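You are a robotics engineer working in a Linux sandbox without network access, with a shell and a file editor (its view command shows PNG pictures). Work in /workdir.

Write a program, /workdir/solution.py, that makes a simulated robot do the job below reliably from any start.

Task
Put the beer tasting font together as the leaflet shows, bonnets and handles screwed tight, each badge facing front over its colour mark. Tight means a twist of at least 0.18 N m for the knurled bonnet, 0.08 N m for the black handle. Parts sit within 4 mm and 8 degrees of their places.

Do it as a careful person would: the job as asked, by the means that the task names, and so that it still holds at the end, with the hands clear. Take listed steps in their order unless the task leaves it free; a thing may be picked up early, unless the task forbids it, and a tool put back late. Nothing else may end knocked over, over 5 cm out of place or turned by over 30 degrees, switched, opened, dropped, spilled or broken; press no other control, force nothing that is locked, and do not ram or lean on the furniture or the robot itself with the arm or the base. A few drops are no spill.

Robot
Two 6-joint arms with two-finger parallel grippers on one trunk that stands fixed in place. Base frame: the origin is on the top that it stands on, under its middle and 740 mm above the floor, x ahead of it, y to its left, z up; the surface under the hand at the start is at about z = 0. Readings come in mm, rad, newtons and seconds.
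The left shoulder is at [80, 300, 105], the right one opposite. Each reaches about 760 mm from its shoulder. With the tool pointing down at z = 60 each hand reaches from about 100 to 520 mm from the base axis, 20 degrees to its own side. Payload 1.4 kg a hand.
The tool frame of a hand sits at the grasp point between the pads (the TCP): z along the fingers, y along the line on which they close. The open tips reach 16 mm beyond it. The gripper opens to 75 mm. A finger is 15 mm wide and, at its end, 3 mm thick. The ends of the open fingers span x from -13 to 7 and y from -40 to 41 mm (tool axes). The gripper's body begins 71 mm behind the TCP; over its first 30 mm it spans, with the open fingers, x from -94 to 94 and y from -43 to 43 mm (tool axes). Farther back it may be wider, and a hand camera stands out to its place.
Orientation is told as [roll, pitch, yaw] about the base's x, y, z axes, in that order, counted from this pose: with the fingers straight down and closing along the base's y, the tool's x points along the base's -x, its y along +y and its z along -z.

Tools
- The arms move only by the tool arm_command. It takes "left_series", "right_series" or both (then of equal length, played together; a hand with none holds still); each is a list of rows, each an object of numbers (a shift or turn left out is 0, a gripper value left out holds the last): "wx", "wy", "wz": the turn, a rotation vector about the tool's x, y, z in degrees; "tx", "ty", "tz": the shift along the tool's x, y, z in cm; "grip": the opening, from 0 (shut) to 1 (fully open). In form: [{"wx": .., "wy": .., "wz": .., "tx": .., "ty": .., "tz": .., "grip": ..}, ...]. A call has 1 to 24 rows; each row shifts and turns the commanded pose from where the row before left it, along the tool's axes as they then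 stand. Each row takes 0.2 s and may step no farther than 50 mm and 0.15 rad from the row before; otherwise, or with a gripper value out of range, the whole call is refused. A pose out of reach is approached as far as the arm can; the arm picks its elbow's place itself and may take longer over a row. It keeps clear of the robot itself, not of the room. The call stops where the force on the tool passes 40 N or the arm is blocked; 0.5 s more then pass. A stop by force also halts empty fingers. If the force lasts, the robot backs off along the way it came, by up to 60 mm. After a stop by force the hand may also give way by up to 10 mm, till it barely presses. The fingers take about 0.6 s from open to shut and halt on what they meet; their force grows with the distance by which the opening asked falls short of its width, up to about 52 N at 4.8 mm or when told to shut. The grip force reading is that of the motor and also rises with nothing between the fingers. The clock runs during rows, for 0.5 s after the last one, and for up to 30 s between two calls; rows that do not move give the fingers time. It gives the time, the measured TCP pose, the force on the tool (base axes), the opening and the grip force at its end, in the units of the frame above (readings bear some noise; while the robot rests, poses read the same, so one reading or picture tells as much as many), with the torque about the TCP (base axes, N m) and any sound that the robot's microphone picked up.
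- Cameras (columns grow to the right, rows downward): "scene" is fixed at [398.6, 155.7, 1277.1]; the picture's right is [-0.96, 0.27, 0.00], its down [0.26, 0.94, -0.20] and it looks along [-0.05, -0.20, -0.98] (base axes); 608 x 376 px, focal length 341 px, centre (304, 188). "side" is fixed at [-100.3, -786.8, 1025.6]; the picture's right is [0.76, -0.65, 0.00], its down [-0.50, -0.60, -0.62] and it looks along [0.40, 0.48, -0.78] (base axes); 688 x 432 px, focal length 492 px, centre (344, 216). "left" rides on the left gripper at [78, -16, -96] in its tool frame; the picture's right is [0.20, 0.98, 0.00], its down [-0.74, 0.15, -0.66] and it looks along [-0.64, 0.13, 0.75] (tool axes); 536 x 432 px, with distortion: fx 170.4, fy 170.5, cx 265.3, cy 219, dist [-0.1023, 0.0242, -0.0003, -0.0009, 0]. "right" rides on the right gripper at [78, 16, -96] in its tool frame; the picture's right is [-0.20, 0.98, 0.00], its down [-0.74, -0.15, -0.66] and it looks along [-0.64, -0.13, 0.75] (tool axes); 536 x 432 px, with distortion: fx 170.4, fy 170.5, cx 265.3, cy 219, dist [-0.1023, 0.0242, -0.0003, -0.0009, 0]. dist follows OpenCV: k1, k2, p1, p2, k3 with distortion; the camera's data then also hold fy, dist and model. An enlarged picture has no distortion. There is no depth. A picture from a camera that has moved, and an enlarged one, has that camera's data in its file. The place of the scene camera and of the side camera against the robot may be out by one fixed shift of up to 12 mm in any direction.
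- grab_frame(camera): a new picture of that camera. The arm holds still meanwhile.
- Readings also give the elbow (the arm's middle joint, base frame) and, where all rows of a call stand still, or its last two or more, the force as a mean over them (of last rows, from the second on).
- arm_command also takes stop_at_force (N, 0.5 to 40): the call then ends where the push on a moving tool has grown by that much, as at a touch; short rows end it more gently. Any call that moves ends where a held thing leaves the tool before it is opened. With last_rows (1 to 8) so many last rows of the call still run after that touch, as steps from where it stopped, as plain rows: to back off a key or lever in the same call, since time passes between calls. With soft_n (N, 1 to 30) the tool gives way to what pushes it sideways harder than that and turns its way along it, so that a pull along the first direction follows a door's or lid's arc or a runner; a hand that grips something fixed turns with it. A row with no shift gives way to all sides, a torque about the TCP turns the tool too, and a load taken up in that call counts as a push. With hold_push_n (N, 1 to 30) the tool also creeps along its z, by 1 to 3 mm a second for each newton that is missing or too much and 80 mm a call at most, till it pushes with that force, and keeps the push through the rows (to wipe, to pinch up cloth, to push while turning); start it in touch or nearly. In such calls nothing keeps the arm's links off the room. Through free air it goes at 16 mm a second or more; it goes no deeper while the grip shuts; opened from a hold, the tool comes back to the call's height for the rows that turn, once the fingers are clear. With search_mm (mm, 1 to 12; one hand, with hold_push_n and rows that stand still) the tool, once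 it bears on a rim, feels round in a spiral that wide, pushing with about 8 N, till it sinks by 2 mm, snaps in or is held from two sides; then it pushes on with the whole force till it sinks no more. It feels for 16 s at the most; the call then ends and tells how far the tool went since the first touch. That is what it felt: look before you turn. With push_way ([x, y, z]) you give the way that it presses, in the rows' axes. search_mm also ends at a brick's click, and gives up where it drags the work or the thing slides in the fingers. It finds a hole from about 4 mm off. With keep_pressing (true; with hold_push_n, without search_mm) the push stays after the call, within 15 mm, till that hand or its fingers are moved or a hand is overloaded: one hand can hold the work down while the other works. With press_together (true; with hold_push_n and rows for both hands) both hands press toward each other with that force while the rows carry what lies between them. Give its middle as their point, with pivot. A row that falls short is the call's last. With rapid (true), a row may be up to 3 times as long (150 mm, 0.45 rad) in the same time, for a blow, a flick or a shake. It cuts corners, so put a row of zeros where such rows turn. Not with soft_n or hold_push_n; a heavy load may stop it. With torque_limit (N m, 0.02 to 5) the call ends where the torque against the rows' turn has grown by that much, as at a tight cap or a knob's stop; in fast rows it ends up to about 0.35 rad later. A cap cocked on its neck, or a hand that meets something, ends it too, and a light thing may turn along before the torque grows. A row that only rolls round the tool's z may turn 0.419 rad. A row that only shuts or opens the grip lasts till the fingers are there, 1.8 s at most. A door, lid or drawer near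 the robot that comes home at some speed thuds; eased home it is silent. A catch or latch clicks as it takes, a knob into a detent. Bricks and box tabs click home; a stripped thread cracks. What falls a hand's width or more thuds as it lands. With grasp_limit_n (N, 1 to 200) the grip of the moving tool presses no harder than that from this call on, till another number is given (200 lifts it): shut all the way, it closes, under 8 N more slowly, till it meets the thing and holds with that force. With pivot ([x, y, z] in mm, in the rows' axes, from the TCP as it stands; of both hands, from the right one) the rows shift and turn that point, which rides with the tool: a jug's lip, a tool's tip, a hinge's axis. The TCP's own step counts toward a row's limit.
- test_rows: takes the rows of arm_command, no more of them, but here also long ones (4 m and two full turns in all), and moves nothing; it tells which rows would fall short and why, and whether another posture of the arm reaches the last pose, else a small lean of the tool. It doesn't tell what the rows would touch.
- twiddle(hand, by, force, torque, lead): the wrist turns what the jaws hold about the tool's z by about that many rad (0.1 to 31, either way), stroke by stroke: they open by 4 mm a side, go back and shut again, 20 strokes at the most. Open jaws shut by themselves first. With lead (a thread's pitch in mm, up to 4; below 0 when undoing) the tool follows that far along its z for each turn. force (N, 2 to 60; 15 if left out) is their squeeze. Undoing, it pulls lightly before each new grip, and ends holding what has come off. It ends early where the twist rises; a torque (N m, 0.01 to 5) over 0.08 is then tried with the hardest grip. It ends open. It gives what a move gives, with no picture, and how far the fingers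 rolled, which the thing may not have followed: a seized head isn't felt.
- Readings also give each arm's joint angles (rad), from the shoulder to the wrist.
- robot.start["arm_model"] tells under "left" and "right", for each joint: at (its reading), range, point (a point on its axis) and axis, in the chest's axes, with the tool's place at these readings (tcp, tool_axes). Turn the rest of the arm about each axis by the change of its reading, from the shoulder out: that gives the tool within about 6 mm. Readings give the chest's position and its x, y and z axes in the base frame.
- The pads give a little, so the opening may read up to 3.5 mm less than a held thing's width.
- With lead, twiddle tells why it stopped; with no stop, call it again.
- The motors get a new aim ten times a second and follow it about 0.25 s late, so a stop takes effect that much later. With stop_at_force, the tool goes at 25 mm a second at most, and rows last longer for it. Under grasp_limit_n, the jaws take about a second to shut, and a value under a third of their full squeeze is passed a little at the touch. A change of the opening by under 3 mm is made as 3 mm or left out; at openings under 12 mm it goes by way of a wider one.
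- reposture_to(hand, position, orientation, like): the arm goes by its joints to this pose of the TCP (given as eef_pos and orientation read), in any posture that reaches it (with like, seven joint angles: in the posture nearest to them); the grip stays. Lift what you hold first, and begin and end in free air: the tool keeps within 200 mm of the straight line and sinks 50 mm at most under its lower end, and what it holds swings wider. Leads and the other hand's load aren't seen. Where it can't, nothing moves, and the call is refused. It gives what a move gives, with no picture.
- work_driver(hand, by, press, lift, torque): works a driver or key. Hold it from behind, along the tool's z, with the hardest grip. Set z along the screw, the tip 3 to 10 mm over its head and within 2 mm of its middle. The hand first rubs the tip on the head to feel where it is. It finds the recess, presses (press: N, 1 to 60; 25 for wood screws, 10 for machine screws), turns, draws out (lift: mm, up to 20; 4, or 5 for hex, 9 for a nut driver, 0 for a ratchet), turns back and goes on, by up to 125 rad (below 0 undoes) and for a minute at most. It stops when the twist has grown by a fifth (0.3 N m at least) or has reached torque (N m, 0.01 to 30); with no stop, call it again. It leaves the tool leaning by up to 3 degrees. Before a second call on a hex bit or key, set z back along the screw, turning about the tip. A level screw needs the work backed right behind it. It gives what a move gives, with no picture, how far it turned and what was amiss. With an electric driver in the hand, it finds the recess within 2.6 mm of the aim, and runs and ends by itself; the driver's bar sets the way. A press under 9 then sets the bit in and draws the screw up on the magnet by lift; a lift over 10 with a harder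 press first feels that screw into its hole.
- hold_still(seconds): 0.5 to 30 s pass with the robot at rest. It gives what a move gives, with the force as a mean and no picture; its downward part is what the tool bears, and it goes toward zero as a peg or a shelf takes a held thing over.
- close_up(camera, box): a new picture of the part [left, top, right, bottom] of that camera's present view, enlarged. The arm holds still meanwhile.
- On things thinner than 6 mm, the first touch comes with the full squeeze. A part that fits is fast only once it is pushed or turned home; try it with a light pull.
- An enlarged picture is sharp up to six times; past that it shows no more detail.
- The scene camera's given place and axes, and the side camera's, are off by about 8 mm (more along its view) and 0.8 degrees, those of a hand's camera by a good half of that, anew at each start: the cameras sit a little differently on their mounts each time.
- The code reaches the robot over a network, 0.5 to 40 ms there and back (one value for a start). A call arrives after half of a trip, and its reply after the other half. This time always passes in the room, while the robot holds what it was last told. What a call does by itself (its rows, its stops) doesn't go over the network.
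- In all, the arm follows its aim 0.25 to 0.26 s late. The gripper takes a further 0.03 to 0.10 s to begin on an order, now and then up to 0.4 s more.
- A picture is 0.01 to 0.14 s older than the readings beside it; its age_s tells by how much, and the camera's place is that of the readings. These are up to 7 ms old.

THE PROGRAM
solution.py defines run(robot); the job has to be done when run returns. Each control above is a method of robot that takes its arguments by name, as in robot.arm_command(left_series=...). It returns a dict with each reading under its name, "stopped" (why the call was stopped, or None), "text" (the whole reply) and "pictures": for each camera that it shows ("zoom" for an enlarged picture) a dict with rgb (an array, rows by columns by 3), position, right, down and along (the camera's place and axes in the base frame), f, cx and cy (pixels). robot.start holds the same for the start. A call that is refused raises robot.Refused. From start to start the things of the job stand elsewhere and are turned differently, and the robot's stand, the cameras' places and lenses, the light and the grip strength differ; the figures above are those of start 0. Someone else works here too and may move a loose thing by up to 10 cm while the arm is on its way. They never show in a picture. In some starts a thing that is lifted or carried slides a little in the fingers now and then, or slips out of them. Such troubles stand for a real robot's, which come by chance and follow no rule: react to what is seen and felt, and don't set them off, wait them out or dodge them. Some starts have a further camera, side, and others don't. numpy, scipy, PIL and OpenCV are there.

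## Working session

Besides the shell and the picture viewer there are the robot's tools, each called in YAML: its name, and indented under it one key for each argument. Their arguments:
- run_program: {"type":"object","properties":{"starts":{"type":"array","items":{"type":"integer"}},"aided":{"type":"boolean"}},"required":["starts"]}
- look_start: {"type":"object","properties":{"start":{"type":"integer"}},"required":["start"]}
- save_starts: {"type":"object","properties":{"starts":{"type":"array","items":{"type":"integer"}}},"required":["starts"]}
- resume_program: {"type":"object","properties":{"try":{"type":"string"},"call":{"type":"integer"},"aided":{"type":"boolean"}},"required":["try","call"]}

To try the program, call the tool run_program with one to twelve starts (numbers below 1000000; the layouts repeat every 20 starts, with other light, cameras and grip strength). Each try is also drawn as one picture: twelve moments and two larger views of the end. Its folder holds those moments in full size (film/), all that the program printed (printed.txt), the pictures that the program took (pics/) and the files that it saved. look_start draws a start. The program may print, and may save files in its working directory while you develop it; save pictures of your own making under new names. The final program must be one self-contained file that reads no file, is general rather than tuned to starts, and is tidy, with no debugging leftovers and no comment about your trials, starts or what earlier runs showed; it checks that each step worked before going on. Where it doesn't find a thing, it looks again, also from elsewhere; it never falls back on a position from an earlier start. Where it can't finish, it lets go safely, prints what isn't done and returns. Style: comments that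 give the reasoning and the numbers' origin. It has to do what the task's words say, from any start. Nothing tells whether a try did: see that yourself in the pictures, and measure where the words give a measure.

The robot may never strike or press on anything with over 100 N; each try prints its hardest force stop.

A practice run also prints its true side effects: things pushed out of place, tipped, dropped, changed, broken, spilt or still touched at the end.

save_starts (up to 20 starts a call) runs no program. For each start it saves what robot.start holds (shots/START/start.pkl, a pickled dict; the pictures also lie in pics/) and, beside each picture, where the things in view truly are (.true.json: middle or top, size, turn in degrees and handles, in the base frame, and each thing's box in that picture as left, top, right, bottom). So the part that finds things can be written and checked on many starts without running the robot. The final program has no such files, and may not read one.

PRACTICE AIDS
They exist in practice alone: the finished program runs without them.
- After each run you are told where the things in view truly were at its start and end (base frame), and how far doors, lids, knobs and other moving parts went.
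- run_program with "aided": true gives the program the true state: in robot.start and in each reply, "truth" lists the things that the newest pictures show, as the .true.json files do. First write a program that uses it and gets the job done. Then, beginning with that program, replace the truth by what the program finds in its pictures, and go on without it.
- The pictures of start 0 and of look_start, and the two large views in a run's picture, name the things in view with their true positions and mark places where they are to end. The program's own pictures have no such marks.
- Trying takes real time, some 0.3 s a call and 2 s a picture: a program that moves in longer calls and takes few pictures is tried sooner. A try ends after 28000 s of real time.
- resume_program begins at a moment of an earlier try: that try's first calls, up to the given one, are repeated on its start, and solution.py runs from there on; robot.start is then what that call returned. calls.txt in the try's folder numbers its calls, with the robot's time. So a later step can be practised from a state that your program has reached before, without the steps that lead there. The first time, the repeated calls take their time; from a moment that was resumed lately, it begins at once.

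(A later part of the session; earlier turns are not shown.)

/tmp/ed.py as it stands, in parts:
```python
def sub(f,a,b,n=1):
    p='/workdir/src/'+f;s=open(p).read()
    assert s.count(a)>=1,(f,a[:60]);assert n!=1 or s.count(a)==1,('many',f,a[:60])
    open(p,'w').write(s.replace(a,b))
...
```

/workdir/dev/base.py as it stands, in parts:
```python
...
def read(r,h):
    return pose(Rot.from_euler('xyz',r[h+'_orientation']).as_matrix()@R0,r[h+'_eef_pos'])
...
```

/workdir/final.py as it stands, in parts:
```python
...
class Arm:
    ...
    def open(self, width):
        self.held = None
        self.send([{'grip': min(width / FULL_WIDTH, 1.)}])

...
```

```bash
cd /workdir; cat src/j_job.py
```

```text
# ======================================================================== the job

# For each kind: the height of its foot when the job is done, when it is let go, and when it
# first meets something on the way down (mm over the table), measured on the assembled font.
HEIGHTS = {'pin': (172, 172, 198), 'washer': (198, 202, 238), 'bonnet': (191, 195, 238),
           'handle': (224.5, 227.5, 238), 'badge': (199, 199, 215)}
CRAMPED = .12       # an ease below which a part is better gripped anew


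def relays(bench, part):
    """Stops at which a part may be put down to be gripped anew."""
    stops = [Stop(part, T @ turn(Z, spin), 16) for T in stored_places(bench, part)
             for spin in (0, math.pi)[:1 + (part.kind == 'badge')]]
    front, spots = apply(bench.font.T, (-240, -30, 0)), []
    others = [thing for thing in bench.obstacles() if thing is not part]
    reached = lattice((120, 30), (420, 30), 0) + (290, -50, 15)
    for spot in sorted(reached, key=lambda point: math.dist(point, front)):
        if (len(spots) < 4 and all(math.dist(spot, other) > 110 for other in spots)
                and all(thing.distance(spot[None])[0] > part.radius + 15 for thing in others)):
            spots.append(spot)
    return stops + [Stop(part, T, 4) for spot in spots for T in resting_poses(bench, part, spot, 8)
                    if not (part.kind == 'pin' and T[2, 2] > .9)]


def next_carry(bench, goal):
    """The carry to the goal, or else the first of up to four that lead there. A cramped direct
    carry, with a poor view, gives way to two that are much easier."""
    part, grasps = goal.part, list_grasps(goal.part.kind)
    start, tight = (Stop(part, above_ground(bench, part), 16, slack=slack) for slack in (0, .35))
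    direct = best_carry(bench, grasps, start, goal)
    if direct and direct.ease > CRAMPED:
        return direct
    stops = relays(bench, part)
    fitting = [grasp for grasp in grasps if any(goal.best(arm, grasp)[0] > 0 for arm in bench.arms.values())]
    lasts = {stop: best_carry(bench, fitting, stop, goal) for stop in stops}
    for ways, start in ((grasps, start), (rough_grasps(part.kind), tight)):
        firsts = [carry for carry in (best_carry(bench, ways, start, stop) for stop in stops) if carry]
        twos = {carry: min(carry.merit, lasts[carry.end].merit) for carry in firsts if lasts[carry.end]}
        if direct:
            twos[direct] = direct.merit + CRAMPED
        if twos:
            return max(twos, key=twos.get)
        leading = [stop for stop in stops if lasts[stop]]
        for _ in range(2 if firsts else 0):
            holds = [(arm, grasp) for arm in bench.arms.values() for grasp in ways
                     if any(stop.best(arm, grasp.square)[0] > 0 for stop in leading)]
            leading = [stop for stop in stops if any(stop.best(*hold)[0] > 0 for hold in holds)]
            if any(carry.end in leading for carry in firsts):
                return max((carry for carry in firsts if carry.end in leading), key=lambda carry: carry.merit)
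    raise Stuck(f'no arm can bring the {part.name} to its place')


def confirm(bench, arm, part, T, doubt, least=.35):
    """Looks whether a part is near T, from where the arm is and then from two other sides."""
    for turned_by in (None, -.5, .5):
        bench.put(part, T, doubt)
        if turned_by is not None:
            arm = go_and_see(bench, part.centre(), 220 if part.radius > 100 else 150, 45 * DEG, turned_by, arm)
        if arm and look_at_part(arm, part, least, wary=True):
            part.kind in PATCHES or truth('tray', 'grid')
            LOG('confirm', part.name, untwist(inv(T) @ part.T) * ([1] * 3 + [1 / DEG] * 3))
            return
    raise Lost(f'the {part.name} is not where it was put')


def sits(part, T, within=3.):
    """Whether the part is so near T; 4 mm are allowed."""
    middle = np.linalg.norm(part.centre() - apply(T, part.middle))
    return middle < within and min(apart(part.T, T @ S)[1] for S in symmetries(part.kind)) < 10 * DEG


def deliver(carry):
    """Picks the part up and places it. If it will not go in, it is put back where it was."""
    pick(carry)
    for _ in range(3):
        try:
            return place(carry)
        except Failed as failure:
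            LOG('TROUBLE', failure)
            if not carry.arm.held:
                raise
            print(f'Trying again, as {failure}.')
    place(Carry(carry.arm, carry.grasp, carry.start, carry.start), insist=False)
    raise Lost(f'the {carry.start.part.name} does not go in')


def set_down(arm):
    """Lowers what the hand holds onto a free place, or else where it came from, and lets go."""
    part = arm.held
    tools = (stop.T @ S @ inv(arm.grip) for stop in relays(arm.bench, part) for S in symmetries(part.kind))
    T = next((T for T in tools if arm.ease([T, shift(z=30) @ T], arm.held_width, part) > 0),
             arm.taken_from @ inv(arm.grip))
    arm.travel(shift(z=30) @ T)
    arm.glide(T, step=5)
    let_go(arm, part, min(arm.held_width + 20, FULL_WIDTH))


def bring(bench, goal, done):
    """Carries a part to the goal, come what may, till done(arm) says that it sits there. Tray and
    grid need no carrying from 70 mm off, as done pushes them home."""
    part, trouble, arm = goal.part, 'it does not sit right', None
    for _ in range(12):
        try:
            lost = part not in bench.things
            if lost and not find_on_font(bench, part, goal.T):
                hunt(bench, part)
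            lost and LOG('found', part.name, part.centre(), part.T[:3, 2])
            near = 6 * lost if part.kind in PATCHES else 70
            if math.dist(part.centre(), apply(goal.T, part.middle)) < near and done(None):
                return
            carry = next_carry(bench, goal)
            arm = carry.arm
            LOG('carry', part.name, carry.arm.hand, 'final' if carry.end is goal else carry.end.T[:3, 3], round(carry.ease, 2), untwist(carry.grasp.G).round(1), carry.grasp.cost)
            deliver(carry)
            if carry.end is not goal:
                confirm(bench, arm, part, carry.end_T, resting_doubt(part, carry.end_T, 4))
            elif done(arm):
                return
        except Failed as failure:
            LOG('TROUBLE', failure)
            if str(failure) == str(trouble) and isinstance(failure, Stuck):
                raise
            print(f'Trying again, as {failure}.')
            trouble = failure
            if arm and arm.held:
                set_down(arm)
            if isinstance(failure, (Lost, Stuck)):
                bench.forget(part)
    raise Failed(f'the {part.name} is not in its place: {trouble}')


def riding_side(arm, part, ways, marks=()):
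    """Which of the ways to lie (poses by their names) fits the tray or the grid best, seen from
    the front; and that fit's score. marks are further edges to go by."""
    bench, pictures = arm.bench, arm.pictures((part.centre(), 155))
    arm.sight(bench.font, pictures)
    views, doubt = [(p, part.solids + list(marks)) for p in pictures], spread(1.5, 1.5, .4, .004, .001, .008)
    fits = {side: search(views, T, doubt, bench.blockers(part)) for side, T in ways.items()}
    # One that truly rides fits better by 0.08 or more; the fits' scatter is about 0.02.
    side = max(fits, key=lambda side: fits[side].score + .035 * (side is None))
    bench.note(arm.hand, part, pictures, fits[side])
    LOG('riding', side, np.array([f.score for f in fits.values()]), untwist(inv(ways[None]) @ fits[side].T))
    truth('tray', 'grid')
    bench.put(part, fits[side].T)
    return side, fits[side].score


def fit_tray(bench):
    """The hand would hit the spouts over the tray's place. So the tray is set down with only its
    back 12 mm between the rails, and pushed in from there. The rails leave 2 mm at each end, less
    than is known of how it sits in the hand: one end goes down first, well inside, and is slid
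    against its rail."""
    tray, = bench.all('tray')
    outside, home = (bench.font.T @ flat(x, 0, math.pi / 2, PLATE_TOP) for x in (-148, TRAY_X))

    def one_end_first(s):
        def tipped(aside, angle, z=0.):
            return outside @ shift(s * (aside - 134.5), 0, z) @ turn(Y, -s * angle) @ shift(s * 134.5)

        return Stop(tray, tipped(14, 4 * DEG), 10, then=[tipped(-8, 4 * DEG), tipped(-7, 0, -3), tipped(-2, 0, -3)])

    def done(arm):
        expected = home @ shift(y=apply(inv(home), tray.centre())[1])
        for _ in range(8):
            bench.put(tray, expected)
            arm = go_and_see(bench, tray.centre(), 220, 40 * DEG, 0., arm) or arm
            # An end that rides on its rail is 9 mm up and 2 mm or more too far out.
            ways = {s or None: expected @ shift(4 * s, 0, 4.5 * abs(s)) @ turn(Y, -s * .034) for s in (0, -1, 1)}
            side, score = riding_side(arm, tray, ways)
            if score < .42:
                confirm(bench, arm, tray, tray.T, spread(5, 6, 2, .015, .015, .04))
            offs = apply(inv(home) @ tray.T, [(-134, 0, 0), (134, 0, 0)]) - [(-134, 0, 0), (134, 0, 0)]
            along, out = offs[:, 0].mean(), np.abs(offs[:, 1]).max()
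            LOG('tray', round(along, 1), round(out, 1))
            if out > 65 or abs(along) > 60:
                break
            if abs(along) > 6.5 or side and (out < 3 or expected is home):
                if not push_end(bench, tray, np.sign(along)):
                    break
                expected = home @ shift(y=offs[:, 1].mean())
            elif out > 3:
                push_home(bench, tray, PLATE_TOP + 9)
                expected = home
            else:
                return True
        return False

    bring(bench, first_goal(bench, {one_end_first(s): 0 for s in (1, -1)}), done)
    bench.put(tray, home @ shift(np.clip(apply(inv(home), tray.centre())[0], -2, 2)))


def fit_grid(bench):
    """To pass under the spouts, the grid is held leaning by 45 degrees. Its front edge is set on
    the tray's rim; let go, it tips down, and its chamfered feet centre it. The rim then lies in
    the notch between edge and feet, which takes it from 4.5 mm in front to 2 mm behind."""
    tray, grid = bench.all('tray') + bench.all('grid')
    hinge = shift(TRAY_X - 27.8, apply(inv(bench.font.T), tray.centre())[1], PLATE_TOP + 22.2)
    leaning, home = (bench.font.T @ shift(x) @ hinge @ turn(Y, -lean) @ flat(27.8, 0, math.pi / 2, -6.2)
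                     for x, lean in ((-1.5, 45 * DEG), (0, 0)))

    # It may ride 6 mm up with its feet on the tray's rim: at the back (0), at the left (1) or
    # right end (-1), or at a back corner (2, -2). Its bright front edge and its back edge tell most.
    ways = {None: home, 0: home @ shift(0, -4, 3) @ turn(X, -.115)}
    for s in (-1, 1):
        ways[s] = home @ shift(z=3) @ turn(Y, -s * .023)
        ways[2 * s] = ways[s] @ shift(y=-4) @ turn(Z, -s * .03)
    marks = [Line((-134, 27.8, 6.2), (134, 27.8, 6.2), -Z, BRIGHT, 4.),
             Line((-134, -27.8, 13.8), (134, -27.8, 13.8), Z, ANY, 3.)]

    def done(arm):
        # It is where it was just put, or else where it has been found.
        found = inv(home) @ grid.T
        expected, pushed = home if arm else home @ flat(*found[:2, 3], math.atan(found[1, 0] / found[0, 0])), False
        for _ in range(8):
            arm = go_and_see(bench, apply(home, grid.middle), 220, 40 * DEG, 0., arm)
            # Its many parallel edges fit by 0.4 even where it lies quite askew.
            confirm(bench, arm, grid, expected, spread(5, 3, 2, .05, .01, .02), least=.5)
            expected = home
            if not sits(grid, home, 80):
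                break
            along = apply(inv(home), grid.centre())[0]
            if abs(along) > 3.5:
                side = np.sign(along)
            else:
                side, _ = riding_side(push_home(bench, grid, PLATE_TOP + 22), grid, ways, marks)
            if side is None:
                return True
            pushed = abs(along) > 3.5 or side and not pushed
            # A part that lies beside the font can leave no room at the grid's end.
            if not (pushed and push_end(bench, grid, np.sign(side)) or drag_forward(bench, grid)):
                break
        return False

    bring(bench, Stop(grid, leaning, 10, leaning[:3, 2]), done)


def fit_one(bench, goal):
    """Brings a small part to its tap or socket, and screws it down if it has a thread."""
    part = goal.part
    final, let_go_at, _ = HEIGHTS[part.kind]
    seat = shift(z=final - let_go_at) @ goal.T
    rests = goal.T if part.kind in THREADS else seat

    def done(arm):
        if arm:
            confirm(bench, arm, part, rests, spread(.8, .8, 2.5, .02, .02, .02))
        if not sits(part, rests) and not sits(part, seat):
            return False
        bench.put(part, rests)
        if part.kind in THREADS:
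            screw(bench, part, seat)
        return True

    bring(bench, goal, done)


def fit_three(bench, kind):
    """Puts a part of this kind on each tap, or each badge in its socket; the easiest first.
    One that gives trouble is tried again after the others, when there is more room."""
    _, let_go_at, met_at = HEIGHTS[kind]
    waiting, put_off = [part for part in bench.all(kind) if part not in bench.fitted], []
    while waiting or put_off:
        taken = [y for part, y in bench.fitted.items() if part.kind == kind]
        goals = {Stop(part, bench.font.T @ shift(TAP_X * (kind != 'badge'), y, let_go_at), met_at - let_go_at): y
                 for part in waiting or put_off for y, colour in zip((TAP_PITCH, 0, -TAP_PITCH), bench.marks)
                 if y not in taken and part.colour in (None, colour)}
        goal = best_order(bench, list(goals))[1] if kind == 'badge' else first_goal(bench, goals)
        (waiting or put_off).remove(goal.part)
        try:
            fit_one(bench, goal)
            bench.fitted[goal.part] = goals[goal]
        except Stuck:
            if not waiting:
                raise
            put_off.append(goal.part)
        checkpoint(bench)


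def first_goal(bench, goals):
    """Of the goals (with their y) on the leftmost place that can be served without regripping,
    the one whose part is the easiest to bring."""
    def merit(goal):
        part = goal.part
        carry = part in bench.things and best_carry(bench, list_grasps(part.kind), Stop(part, part.T, 16), goal)
        return carry.merit if carry else 0.

    for y in sorted(set(goals.values()), reverse=True):
        merits = {goal: merit(goal) for goal in goals if goals[goal] == y}
        if max(merits.values()) > 0:
            return max(merits, key=merits.get)
    return max(goals, key=goals.get)


def best_order(bench, goals):
    """Badges are in each other's way, on the board and on the font. Returns the greatest product
    of eases that any order gives, and its first goal. Regripping needs a slot that is free."""
    options = [] if goals else [(1., None)]
    for goal in goals:
        part, stands = goal.part, goal.part.T
        carry = best_carry(bench, list_grasps('badge'), Stop(part, stands, 16), Stop(part, goal.T, goal.entry))
        part.T = goal.T
        later = best_order(bench, [other for other in goals if other is not goal])[0]
        part.T = stands
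        options.append((later * max(carry.merit if carry else 0, CRAMPED / 2 if len(goals) < 3 else .0001), goal))
    return max(options, key=lambda option: option[0])


def get_ready(bench):
    survey(bench)
    bench.marks = read_marks(bench)
    for thing in bench.boards + bench.all('tray') + bench.all('grid'):
        if thing not in bench.things:
            seek(bench, thing)
    check_boards(bench)
    LOG(bench.marks, 'font', bench.font.T[:2, 3])


STEPS = [('finding the parts', get_ready), ('the tray', fit_tray), ('the grid', fit_grid)]
STEPS += [(f'the {kind}s', functools.partial(fit_three, kind=kind)) for kind in HEIGHTS]


def run(robot):
    rest(Bench(robot))


def rest(bench):
    steps = STEPS[getattr(bench, 'stage', 0):]
    try:
        while steps:
            steps[0][1](bench)
            steps.pop(0)
            bench.stage = len(STEPS) - len(steps); checkpoint(bench)
        print('The font is put together.')
    except Exception as failure:
        LOG(traceback.format_exc()); checkpoint(bench)
        # Whatever has gone wrong, the hands still have to let go and get clear.
        print(f'Stopped, as {failure}. Not done:', ', '.join(name for name, _ in steps))
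    try:
        for arm in bench.arms.values():
            if arm.held:
                set_down(arm)
        bench.clear_for()
    except (Failed, bench.robot.Refused) as failure:
        print(f'The hands are not parked, as {failure}.')
```

```bash
cd /workdir; cat src/i_skills.py
```

```text
# ======================================================================== picking and placing

def look_at_part(arm, part, least=.35, wary=False):
    unsure = math.sqrt(np.trace(arm.expect(part)[1][:3, :3]))
    pictures = arm.pictures((part.centre(), max(part.radius, 25) + 2 * unsure + 8))
    if part.kind in PATCHES or part.centre()[2] > 12:
        sight_marks(arm, part.centre(), pictures)
    seen = arm.sight(part, pictures, least, wary)
    if seen and part.kind == 'grid' and part.centre()[2] < 12:
        # Its long edges still fit after someone has moved it along its length.
        by = GRID_SLOTS.far_off(pictures, part.T, arm.bench.blockers(part))
        if by:
            LOG('far off', by)
            arm.bench.put(part, part.T @ shift(by), part.doubt + spread(5, 2, .3, .002, .002, .02))
            return arm.sight(part, pictures, least)
    return seen


def raised(arm, T, width, ignore, most):
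    """T, raised by as much of most as the arm can do in comfort."""
    for lift in np.linspace(most, 0, 4):
        if lift == 0 or arm.ease([shift(z=lift) @ T], width, ignore) > .1:
            return shift(z=lift) @ T


def reach_for(arm, part, grasp, least=.35):
    """Brings the open fingers round a part, looking anew from afar, from near and from there:
    someone may move it at the last moment."""
    def tool():
        return part.T @ grasp.G

    def look(wary=False):
        if least:
            part.doubt = part.doubt + resting_doubt(part, part.T, 3) / 4
        if not look_at_part(arm, part, least, wary) and arm.in_view(part, part.T, arm.tool()) > .5:
            raise Lost(f'the {part.name} is not where it was')

    def check_room():
        if arm.ease([shift(z=3) @ tool(), off @ tool()], grasp.opening, part) < -.6:
            raise Failed(f'the {part.name} cannot be taken this way')

    arm.bench.clear_for(arm)
    off = way_off(part, part.T, tool())
    arm.travel(raised(arm, off @ tool(), grasp.opening, part, 60), grasp.opening)
    look()
    check_room()
    arm.nudge(off @ tool(), step=25)
    look()
    if part.kind not in PATCHES:
        # From over its middle, neither end of a long part is well in view.
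        backs = [shift(*back * unit(tool()[:3, 0] * [1, 1, 0]) + 25 * Z) @ off @ tool() for back in (90, 70, 50, 30, 0)]
        for T in [T for T in backs if arm.ease([T], grasp.opening, part) > 0][:1]:
            arm.glide(T, step=25)
            look(wary=True)
            check_room()
            arm.nudge(off @ tool(), step=25)
    arm.settle(off @ tool(), 2.5)
    arm.nudge(tool(), step=10)
    look_at_part(arm, part, least)
    arm.settle(tool(), .8, tries=4)


def let_go(arm, part, opening):
    arm.open(opening)
    arm.nudge(way_off(part, part.T, arm.tool()) @ arm.tool(), learn=0, step=10)


def grip_doubt(part, grip, slide, swing):
    """The pads fix a part but for sliding and swinging between them; a disc held by its rim,
    or a handle by its round head, can also roll."""
    rolls = swing if part.kind in ('badge', 'handle') else 0
    carried = adjoint(inv(grip) @ shift(z=8))
    return carried @ spread(slide, .3, slide, max(rolls, .008), swing, max(rolls, .015)) @ carried.T


def respin(part, T):
    """Describes a part by T, another of the poses in which it looks the same."""
    carried = adjoint(inv(T) @ part.T)
    part.T, part.doubt = T, carried @ part.doubt @ carried.T


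def pick(carry):
    arm, grasp, part = carry.arm, carry.grasp, carry.start.part
    respin(part, carry.start_T)
    reach_for(arm, part, grasp)
    arm.close(grasp.force)
    if not arm.feels(grasp.width):
        let_go(arm, part, grasp.opening)
        raise Lost(f'the fingers missed the {part.name}')
    # Shutting has centred the part between the pads and squared it with them.
    arm.grip = twist(untwist(inv(arm.tool()) @ part.T @ grasp.G) * [1, 0, 1, 0, 1, 0]) @ inv(grasp.square.G)
    arm.held, arm.held_width, arm.taken_from, part.board = part, grasp.width, part.T, None
    part.doubt = grip_doubt(part, arm.grip, 1.5, .04)
    arm.follow([shift(z=carry.start.entry + 10) @ arm.command], step=8)
    arm.glide(raised(arm, arm.tool(), grasp.width, part, 60), step=25)
    look_in_hand(arm, arm.pictures((part.centre(), part.radius + 15), wide=part.kind not in PATCHES))


def look_in_hand(arm, pictures):
    """Finds how the part sits in the fingers. It may have slid at any time, and the long parts
    always swing a little. But the more poses are tried, the likelier one fits by chance against
    a busy background: so a slide has to find a tenth more of the edges, a big one a third more."""
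    part, known, options = arm.held, arm.held.doubt, []
    for slide, swing, share in ((.3, .006, 0), (1.5, .04, .1), (4, .15, .3))[part.kind not in PATCHES:]:
        part.doubt = known + grip_doubt(part, arm.grip, slide, swing)
        fit = arm.match(part, pictures)
        options.append((fit.merit - share * (fit.hits + 22), part.doubt))
    LOG('in hand', np.array([o[0] for o in options]))
    part.doubt = max(options, key=lambda option: option[0])[1]
    if not arm.sight(part, pictures, .35 if part.kind in PATCHES else .55):
        part.doubt = known + grip_doubt(part, arm.grip, 1.5, .04)


def place(carry, insist=True):
    """Brings the held part to its stop, lowers it till it sits, and lets go. If it does not
    go in, it is lifted again; or, without insist, let go where it stands."""
    arm, stop, part = carry.arm, carry.end, carry.end.part
    long, spot = part.kind not in PATCHES, carry.end_T[:3, 3] + stop.way * stop.entry
    arm.travel(carry.tool(46 + stop.entry) if long
               else raised(arm, carry.tool(stop.entry + 6), arm.held_width, part, 24))
    for gap in (7, 4):
        pictures = arm.pictures((spot, 150 if long else 65))
        sight_marks(arm, spot, pictures)
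        look_in_hand(arm, pictures)
        arm.nudge(carry.tool(stop.entry + gap))
        arm.settle(carry.tool(stop.entry + gap), .7, arm.grip[:3, 3], tries=5)
        LOG('over', part.T[:3, 3] - carry.end_T[:3, 3])
    if insist and np.linalg.norm(arm.miss(carry.tool(stop.entry + 4), arm.grip[:3, 3])) > 4:
        raise Failed(f'the {part.name} cannot be brought over its place')
    if not lower(carry) and insist and not long:
        arm.nudge(carry.tool(stop.entry + 6), learn=0)
        raise Failed(f'the {part.name} does not go in')
    for T in stop.then:
        arm.nudge(T @ inv(stop.T) @ carry.tool(0), learn=0, step=5)
        LOG('then', untwist(inv(T) @ part.T @ inv(carry.end_T) @ stop.T), arm.value('force'))
    let_go(arm, part, carry.grasp.opening)


# Where a hole is felt for: mm along the camera's line of sight, which is the less sure, and across.
FEELING = ((0, 0), (-2, 0), (2, 0), (-3.5, 0), (3.5, 0), (0, 1.5), (0, -1.5), (-2.5, 2.5), (2.5, 2.5),
           (2.5, -2.5), (-2.5, -2.5), (-5, 0), (5, 0))


def lower(carry):
    """Lowers the held part in steps of 6 mm, so that it presses with 6 N at most on a rim that
    it meets. There it is rubbed about, and then dabbed about, till it sinks on. A thread stops
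    the part that it takes; a part that has missed it sinks 5 mm deeper, and is lifted again.
    Returns whether the part sits."""
    arm, part, way = carry.arm, carry.end.part, carry.end.way
    sideways = unit(np.cross(way, part.centre() - apply(arm.tool(), arm.mount[:3, 3])))
    threaded = part.kind in THREADS and carry.end_T[2, 3] > TAP_TOP - 10
    for dab, aside in itertools.product((False, True), np.array(FEELING) @ [np.cross(sideways, way), sideways]):
        if dab or carry.height() < 0:
            above = shift(*aside) @ carry.tool(max(carry.height(), 1) + 5)
            arm.nudge(above, learn=.3, step=4)
            arm.settle(above, 1, arm.grip[:3, 3], tries=2)
        before = math.inf
        while carry.height() < before - 1 and (threaded or carry.height() > 1.5):
            before = carry.height()
            height = max(before - 6, -7 if threaded else -3)
            arm.nudge(shift(*aside) @ carry.tool(height), learn=.5, step=4, pressing=way)
            LOG('down', np.round(aside, 1), part.T[:3, 3] - carry.end_T[:3, 3], arm.value('force'))
        if carry.height() < 3 and not (threaded and carry.height() < -2.7):
            return True
        if part.kind not in PATCHES:
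            break
        LOG('dab' if dab else 'rub', round(carry.height(), 1))
    return False


def poke(bench, part, paths, leading=False):
    """Leads the shut fingertips along the easiest of some paths (each with what speaks against
    it) in the font's axes, coming and going from above. The path is that of their foremost edge
    if leading, else that of their lowest. Each point comes with a shift by which the aim lies
    beyond it: the soft arm presses with 1 N per mm. Returns the arm, or None if there is no room."""
    def tips(path, heading, tilt):
        points = [np.add(path[0][0], (-15, 0, 40)), np.add(path[0][0], (0, 0, 12)),
                  *(point for point, _ in path), np.add(path[-1][0], (-15, 0, 30))]
        ahead = leading * (13 * math.cos(tilt) * math.cos(heading) + 3.4 * abs(math.sin(heading)))
        return [bench.font.T @ cornered(point - ahead * X, heading, tilt) for point in points]

    ways = itertools.product(bench.arms.values(), paths, np.arange(-60, 61, 15) * DEG, np.arange(38, 57, 3) * DEG)
    options = [(arm.ease(tips(path, heading, tilt), 0, part, *bench.all('tray')) - .1 * abs(heading),
                cost, arm, path, heading, tilt) for arm, (path, cost), heading, tilt in ways]
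    options = [option for option in options if option[0] > -.25]
    if not options:
        return None
    arm, path, heading, tilt = max(options, key=lambda option: option[0] - option[1])[2:]
    LOG('poke', arm.hand, heading, tilt)
    far, near, *touches, last = tips(path, heading, tilt)
    bench.clear_for(arm)
    arm.travel(far, 0)
    arm.sight(bench.font, arm.pictures((part.centre(), 150)))
    arm.nudge(near)
    arm.settle(near, 1.2, tries=2)
    for T, (_, beyond) in zip(touches, path):
        aim = shift(*bench.font.T[:3, :3] @ beyond) @ T
        arm.nudge(aim, learn=.5 * (not any(beyond[:2])), step=4, pressing=unit(beyond))
        LOG('touch', arm.miss(T), arm.value('force'))
    arm.nudge(last, learn=0, step=12)
    return arm


def push_home(bench, part, z):
    """Pushes the tray, or the grid on it, by the middle of its front till it is at the fence."""
    front, home = min(apply(inv(bench.font.T), part.centre())[0], TRAY_X - 4) - 28, FENCE_X - 55.5
    path = [((x, 0, z), (beyond, 0, 0)) for x, beyond in ((front - 8, 0), (home, 8), (home - 14, 0))]
    arm = poke(bench, part, [(path, 0)], leading=True)
    if arm is None:
        raise Failed(f'no finger reaches the {part.name}')
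    return arm


def drag_forward(bench, grid):
    """Drags a grid that rides on the tray's rim forward, and to and fro about its middle.
    It is best pressed toward the end that is higher."""
    T = inv(bench.font.T) @ grid.T
    x, y, z = apply(T, (0, 0, grid.height))
    way = [((x - 14, y, z), -9)] + [((x - 23, aside, z), -9) for aside in (0, 5, -5, 0)] + [((x - 23, 0, z + 10), 0)]
    return poke(bench, grid, [([(point + aside * Y, beyond * Z) for point, beyond in way], T[1, 2] * aside / 4)
                              for aside in (0, -47, 47)])


def push_end(bench, part, side):
    """Pushes the tray or the grid by its left (1) or right (-1) end to the middle; if that end
    rides on a rail or on the tray's rim, it drops in. Its place lengthwise is the least sure, so
    the fingers come down well beyond the end if there is room."""
    tray, = bench.all('tray')
    x, y, _ = apply(inv(bench.font.T), part.centre())
    # The shut fingertips are 7 mm thick. At the grid's height they also meet the tray's end.
    out, flush = side * y + 138.5, 138.5 + (part is not tray) * side * apply(inv(bench.font.T), tray.centre())[1]
    push = (flush, 3 - (part is tray))
    ways = [([(max(out, flush) + spare, 0), push, push, (flush + 8, 0)], cost)
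            for spare, cost in ((30, 0), (15, .3), (7, .6))]
    return poke(bench, part, [([((x - 12, side * y, PLATE_TOP + 17), -side * beyond * Y) for y, beyond in way], cost)
                              for way, cost in ways])


# ======================================================================== screwing

# How far the part sinks in its three turns (mm), and the twist at which turning stops (N m).
# The twists are well over the 0.18 and 0.08 asked for, as the wrist reads them only to 0.1.
THREADS = {'bonnet': (4., .32), 'handle': (3., .22)}
STROKE_STEP = 8 * DEG


def best_stroke(bench, part):
    """The arm, the grasp and the headings, falling, for the longest free stroke round a part."""
    options, headings = [], np.arange(16, -17, -1) * STROKE_STEP
    for arm, grasp in itertools.product(bench.arms.values(), list_grasps(part.kind)):
        if grasp.cost < .4:
            tools = [flat(*part.T[:2, 3], heading, part.T[2, 3]) @ grasp.G for heading in headings]
            eases = [arm.ease([T, shift(z=-4) @ T], grasp.opening, part) for T in tools]
            for first, T in enumerate(tools):
                if eases[first] > 0 and arm.ease([way_off(part, part.T, T) @ T], grasp.opening, part) > 0:
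                    for last in range(first + 3, min(first + 13, len(tools))):
                        ease = min(eases[first:last + 1])
                        if ease > 0:
                            merit = (last - first) * math.sqrt(ease) / (1 + grasp.cost)
                            options.append((merit, arm, grasp, headings[first:last + 1]))
    if not options:
        raise Failed(f'no arm can turn the {part.name}')
    return max(options, key=lambda option: option[0])[1:]


def screw(bench, part, seat):
    """Screws a part that rests on its thread down to seat, stroke by stroke, till two strokes
    running are stopped by the twist."""
    drop, torque = THREADS[part.kind]
    arm, grasp, headings = best_stroke(bench, part)
    LOG('stroke', arm.hand, headings[[0, -1]] / DEG, lean_of(grasp.G @ FINGERS_DOWN) / DEG)
    turned, stops = 0., 0

    def rest(heading):
        return flat(*seat[:2, 3], heading, seat[2, 3] + drop * max(1 - turned / (6 * math.pi), 0))

    bench.put(part, rest(headings[0]), spread(.3, .3, 1.5, .005, .005, .001))
    reach_for(arm, part, grasp, least=0)
    try:
        while stops < 2 and turned < 10 * math.pi:
            arm.close(38)
            if not arm.feels(grasp.width):
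                raise Lost(f'the {part.name} is not on its tap')
            before = arm.tool()
            # A push of some newtons, from aiming 2 mm low, starts the thread.
            way = [shift(z=-2) @ rest(h) @ grasp.G for h in headings[1:]]
            free = arm.nudge(*way, learn=0, step=49, torque_limit=torque)
            stroke = yaw_of(before @ inv(arm.tool()))
            turned, stops = turned + stroke, 0 if free else stops + 1
            LOG('turn', round(stroke / DEG), round(turned / DEG), free, arm.value('wrist_torque'), arm.value('force'), arm.miss(rest(headings[0] - stroke) @ grasp.G))
            arm.open(grasp.opening)
            part.T = rest(headings[0])
            if stops < 2:
                back = [h for h in headings[::-1] if h > headings[0] - stroke + STROKE_STEP / 2] or headings[:1]
                arm.nudge(*[rest(h) @ grasp.G for h in back], learn=.3, step=49)
                arm.settle(part.T @ grasp.G, 2, tries=2)
    finally:
        let_go(arm, part, grasp.opening)
    LOG('screwed', stops, round(turned / DEG))
    if stops < 2:
        raise Failed(f'the {part.name} does not get tight')
```

```bash
cd /workdir; python3 - <<'E'
exec(open('/workdir/dev/ed.py').read())
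sub('j_job',"""    # One that truly rides fits better by 0.08 or more; the fits' scatter is about 0.02.
    side = max(fits, key=lambda side: fits[side].score + .035 * (side is None))""","""    # A grid that truly rides fits better by 0.08 or more, and the fits scatter by about 0.02.
    # The tray's fits differ less, and a needless push does it no harm.
    side = max(fits, key=lambda side: fits[side].score + .035 * (side is None and part.kind == 'grid'))""") if False else None
E
cat dev/ed.py
```

```text
def sub(f,a,b,n=1):
    p='/workdir/src/'+f;s=open(p).read()
    assert s.count(a)>=1,(f,a[:60]);assert n!=1 or s.count(a)==1,('many',f,a[:60])
    open(p,'w').write(s.replace(a,b))
def cut(f,a,b,new):
    p='/workdir/src/'+f;s=open(p).read();i=s.index(a);j=s.index(b,i+1) if b else len(s)
    open(p,'w').write(s[:i]+new+s[j:])
```

```bash
cd /workdir; python3 - <<'E'
exec(open('/workdir/dev/ed.py').read())
sub('j_job.py',"""    # One that truly rides fits better by 0.08 or more; the fits' scatter is about 0.02.
    side = max(fits, key=lambda side: fits[side].score + .035 * (side is None))""","""    # A grid that truly rides fits better by 0.08 or more, and the fits scatter by about 0.02.
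    # The tray's fits differ less, and a needless push does it no harm.
    side = max(fits, key=lambda side: fits[side].score + .035 * (side is None and part.kind == 'grid'))""")
E
./mk final; python3 -c "import ast;ast.parse(open('solution.py').read())"; cmp solution.py final.py
```

```text
unused local hides {'eye'}
unused local measures {'blockers', 'T', 'picture'}
unused local edges {'eye'}
```

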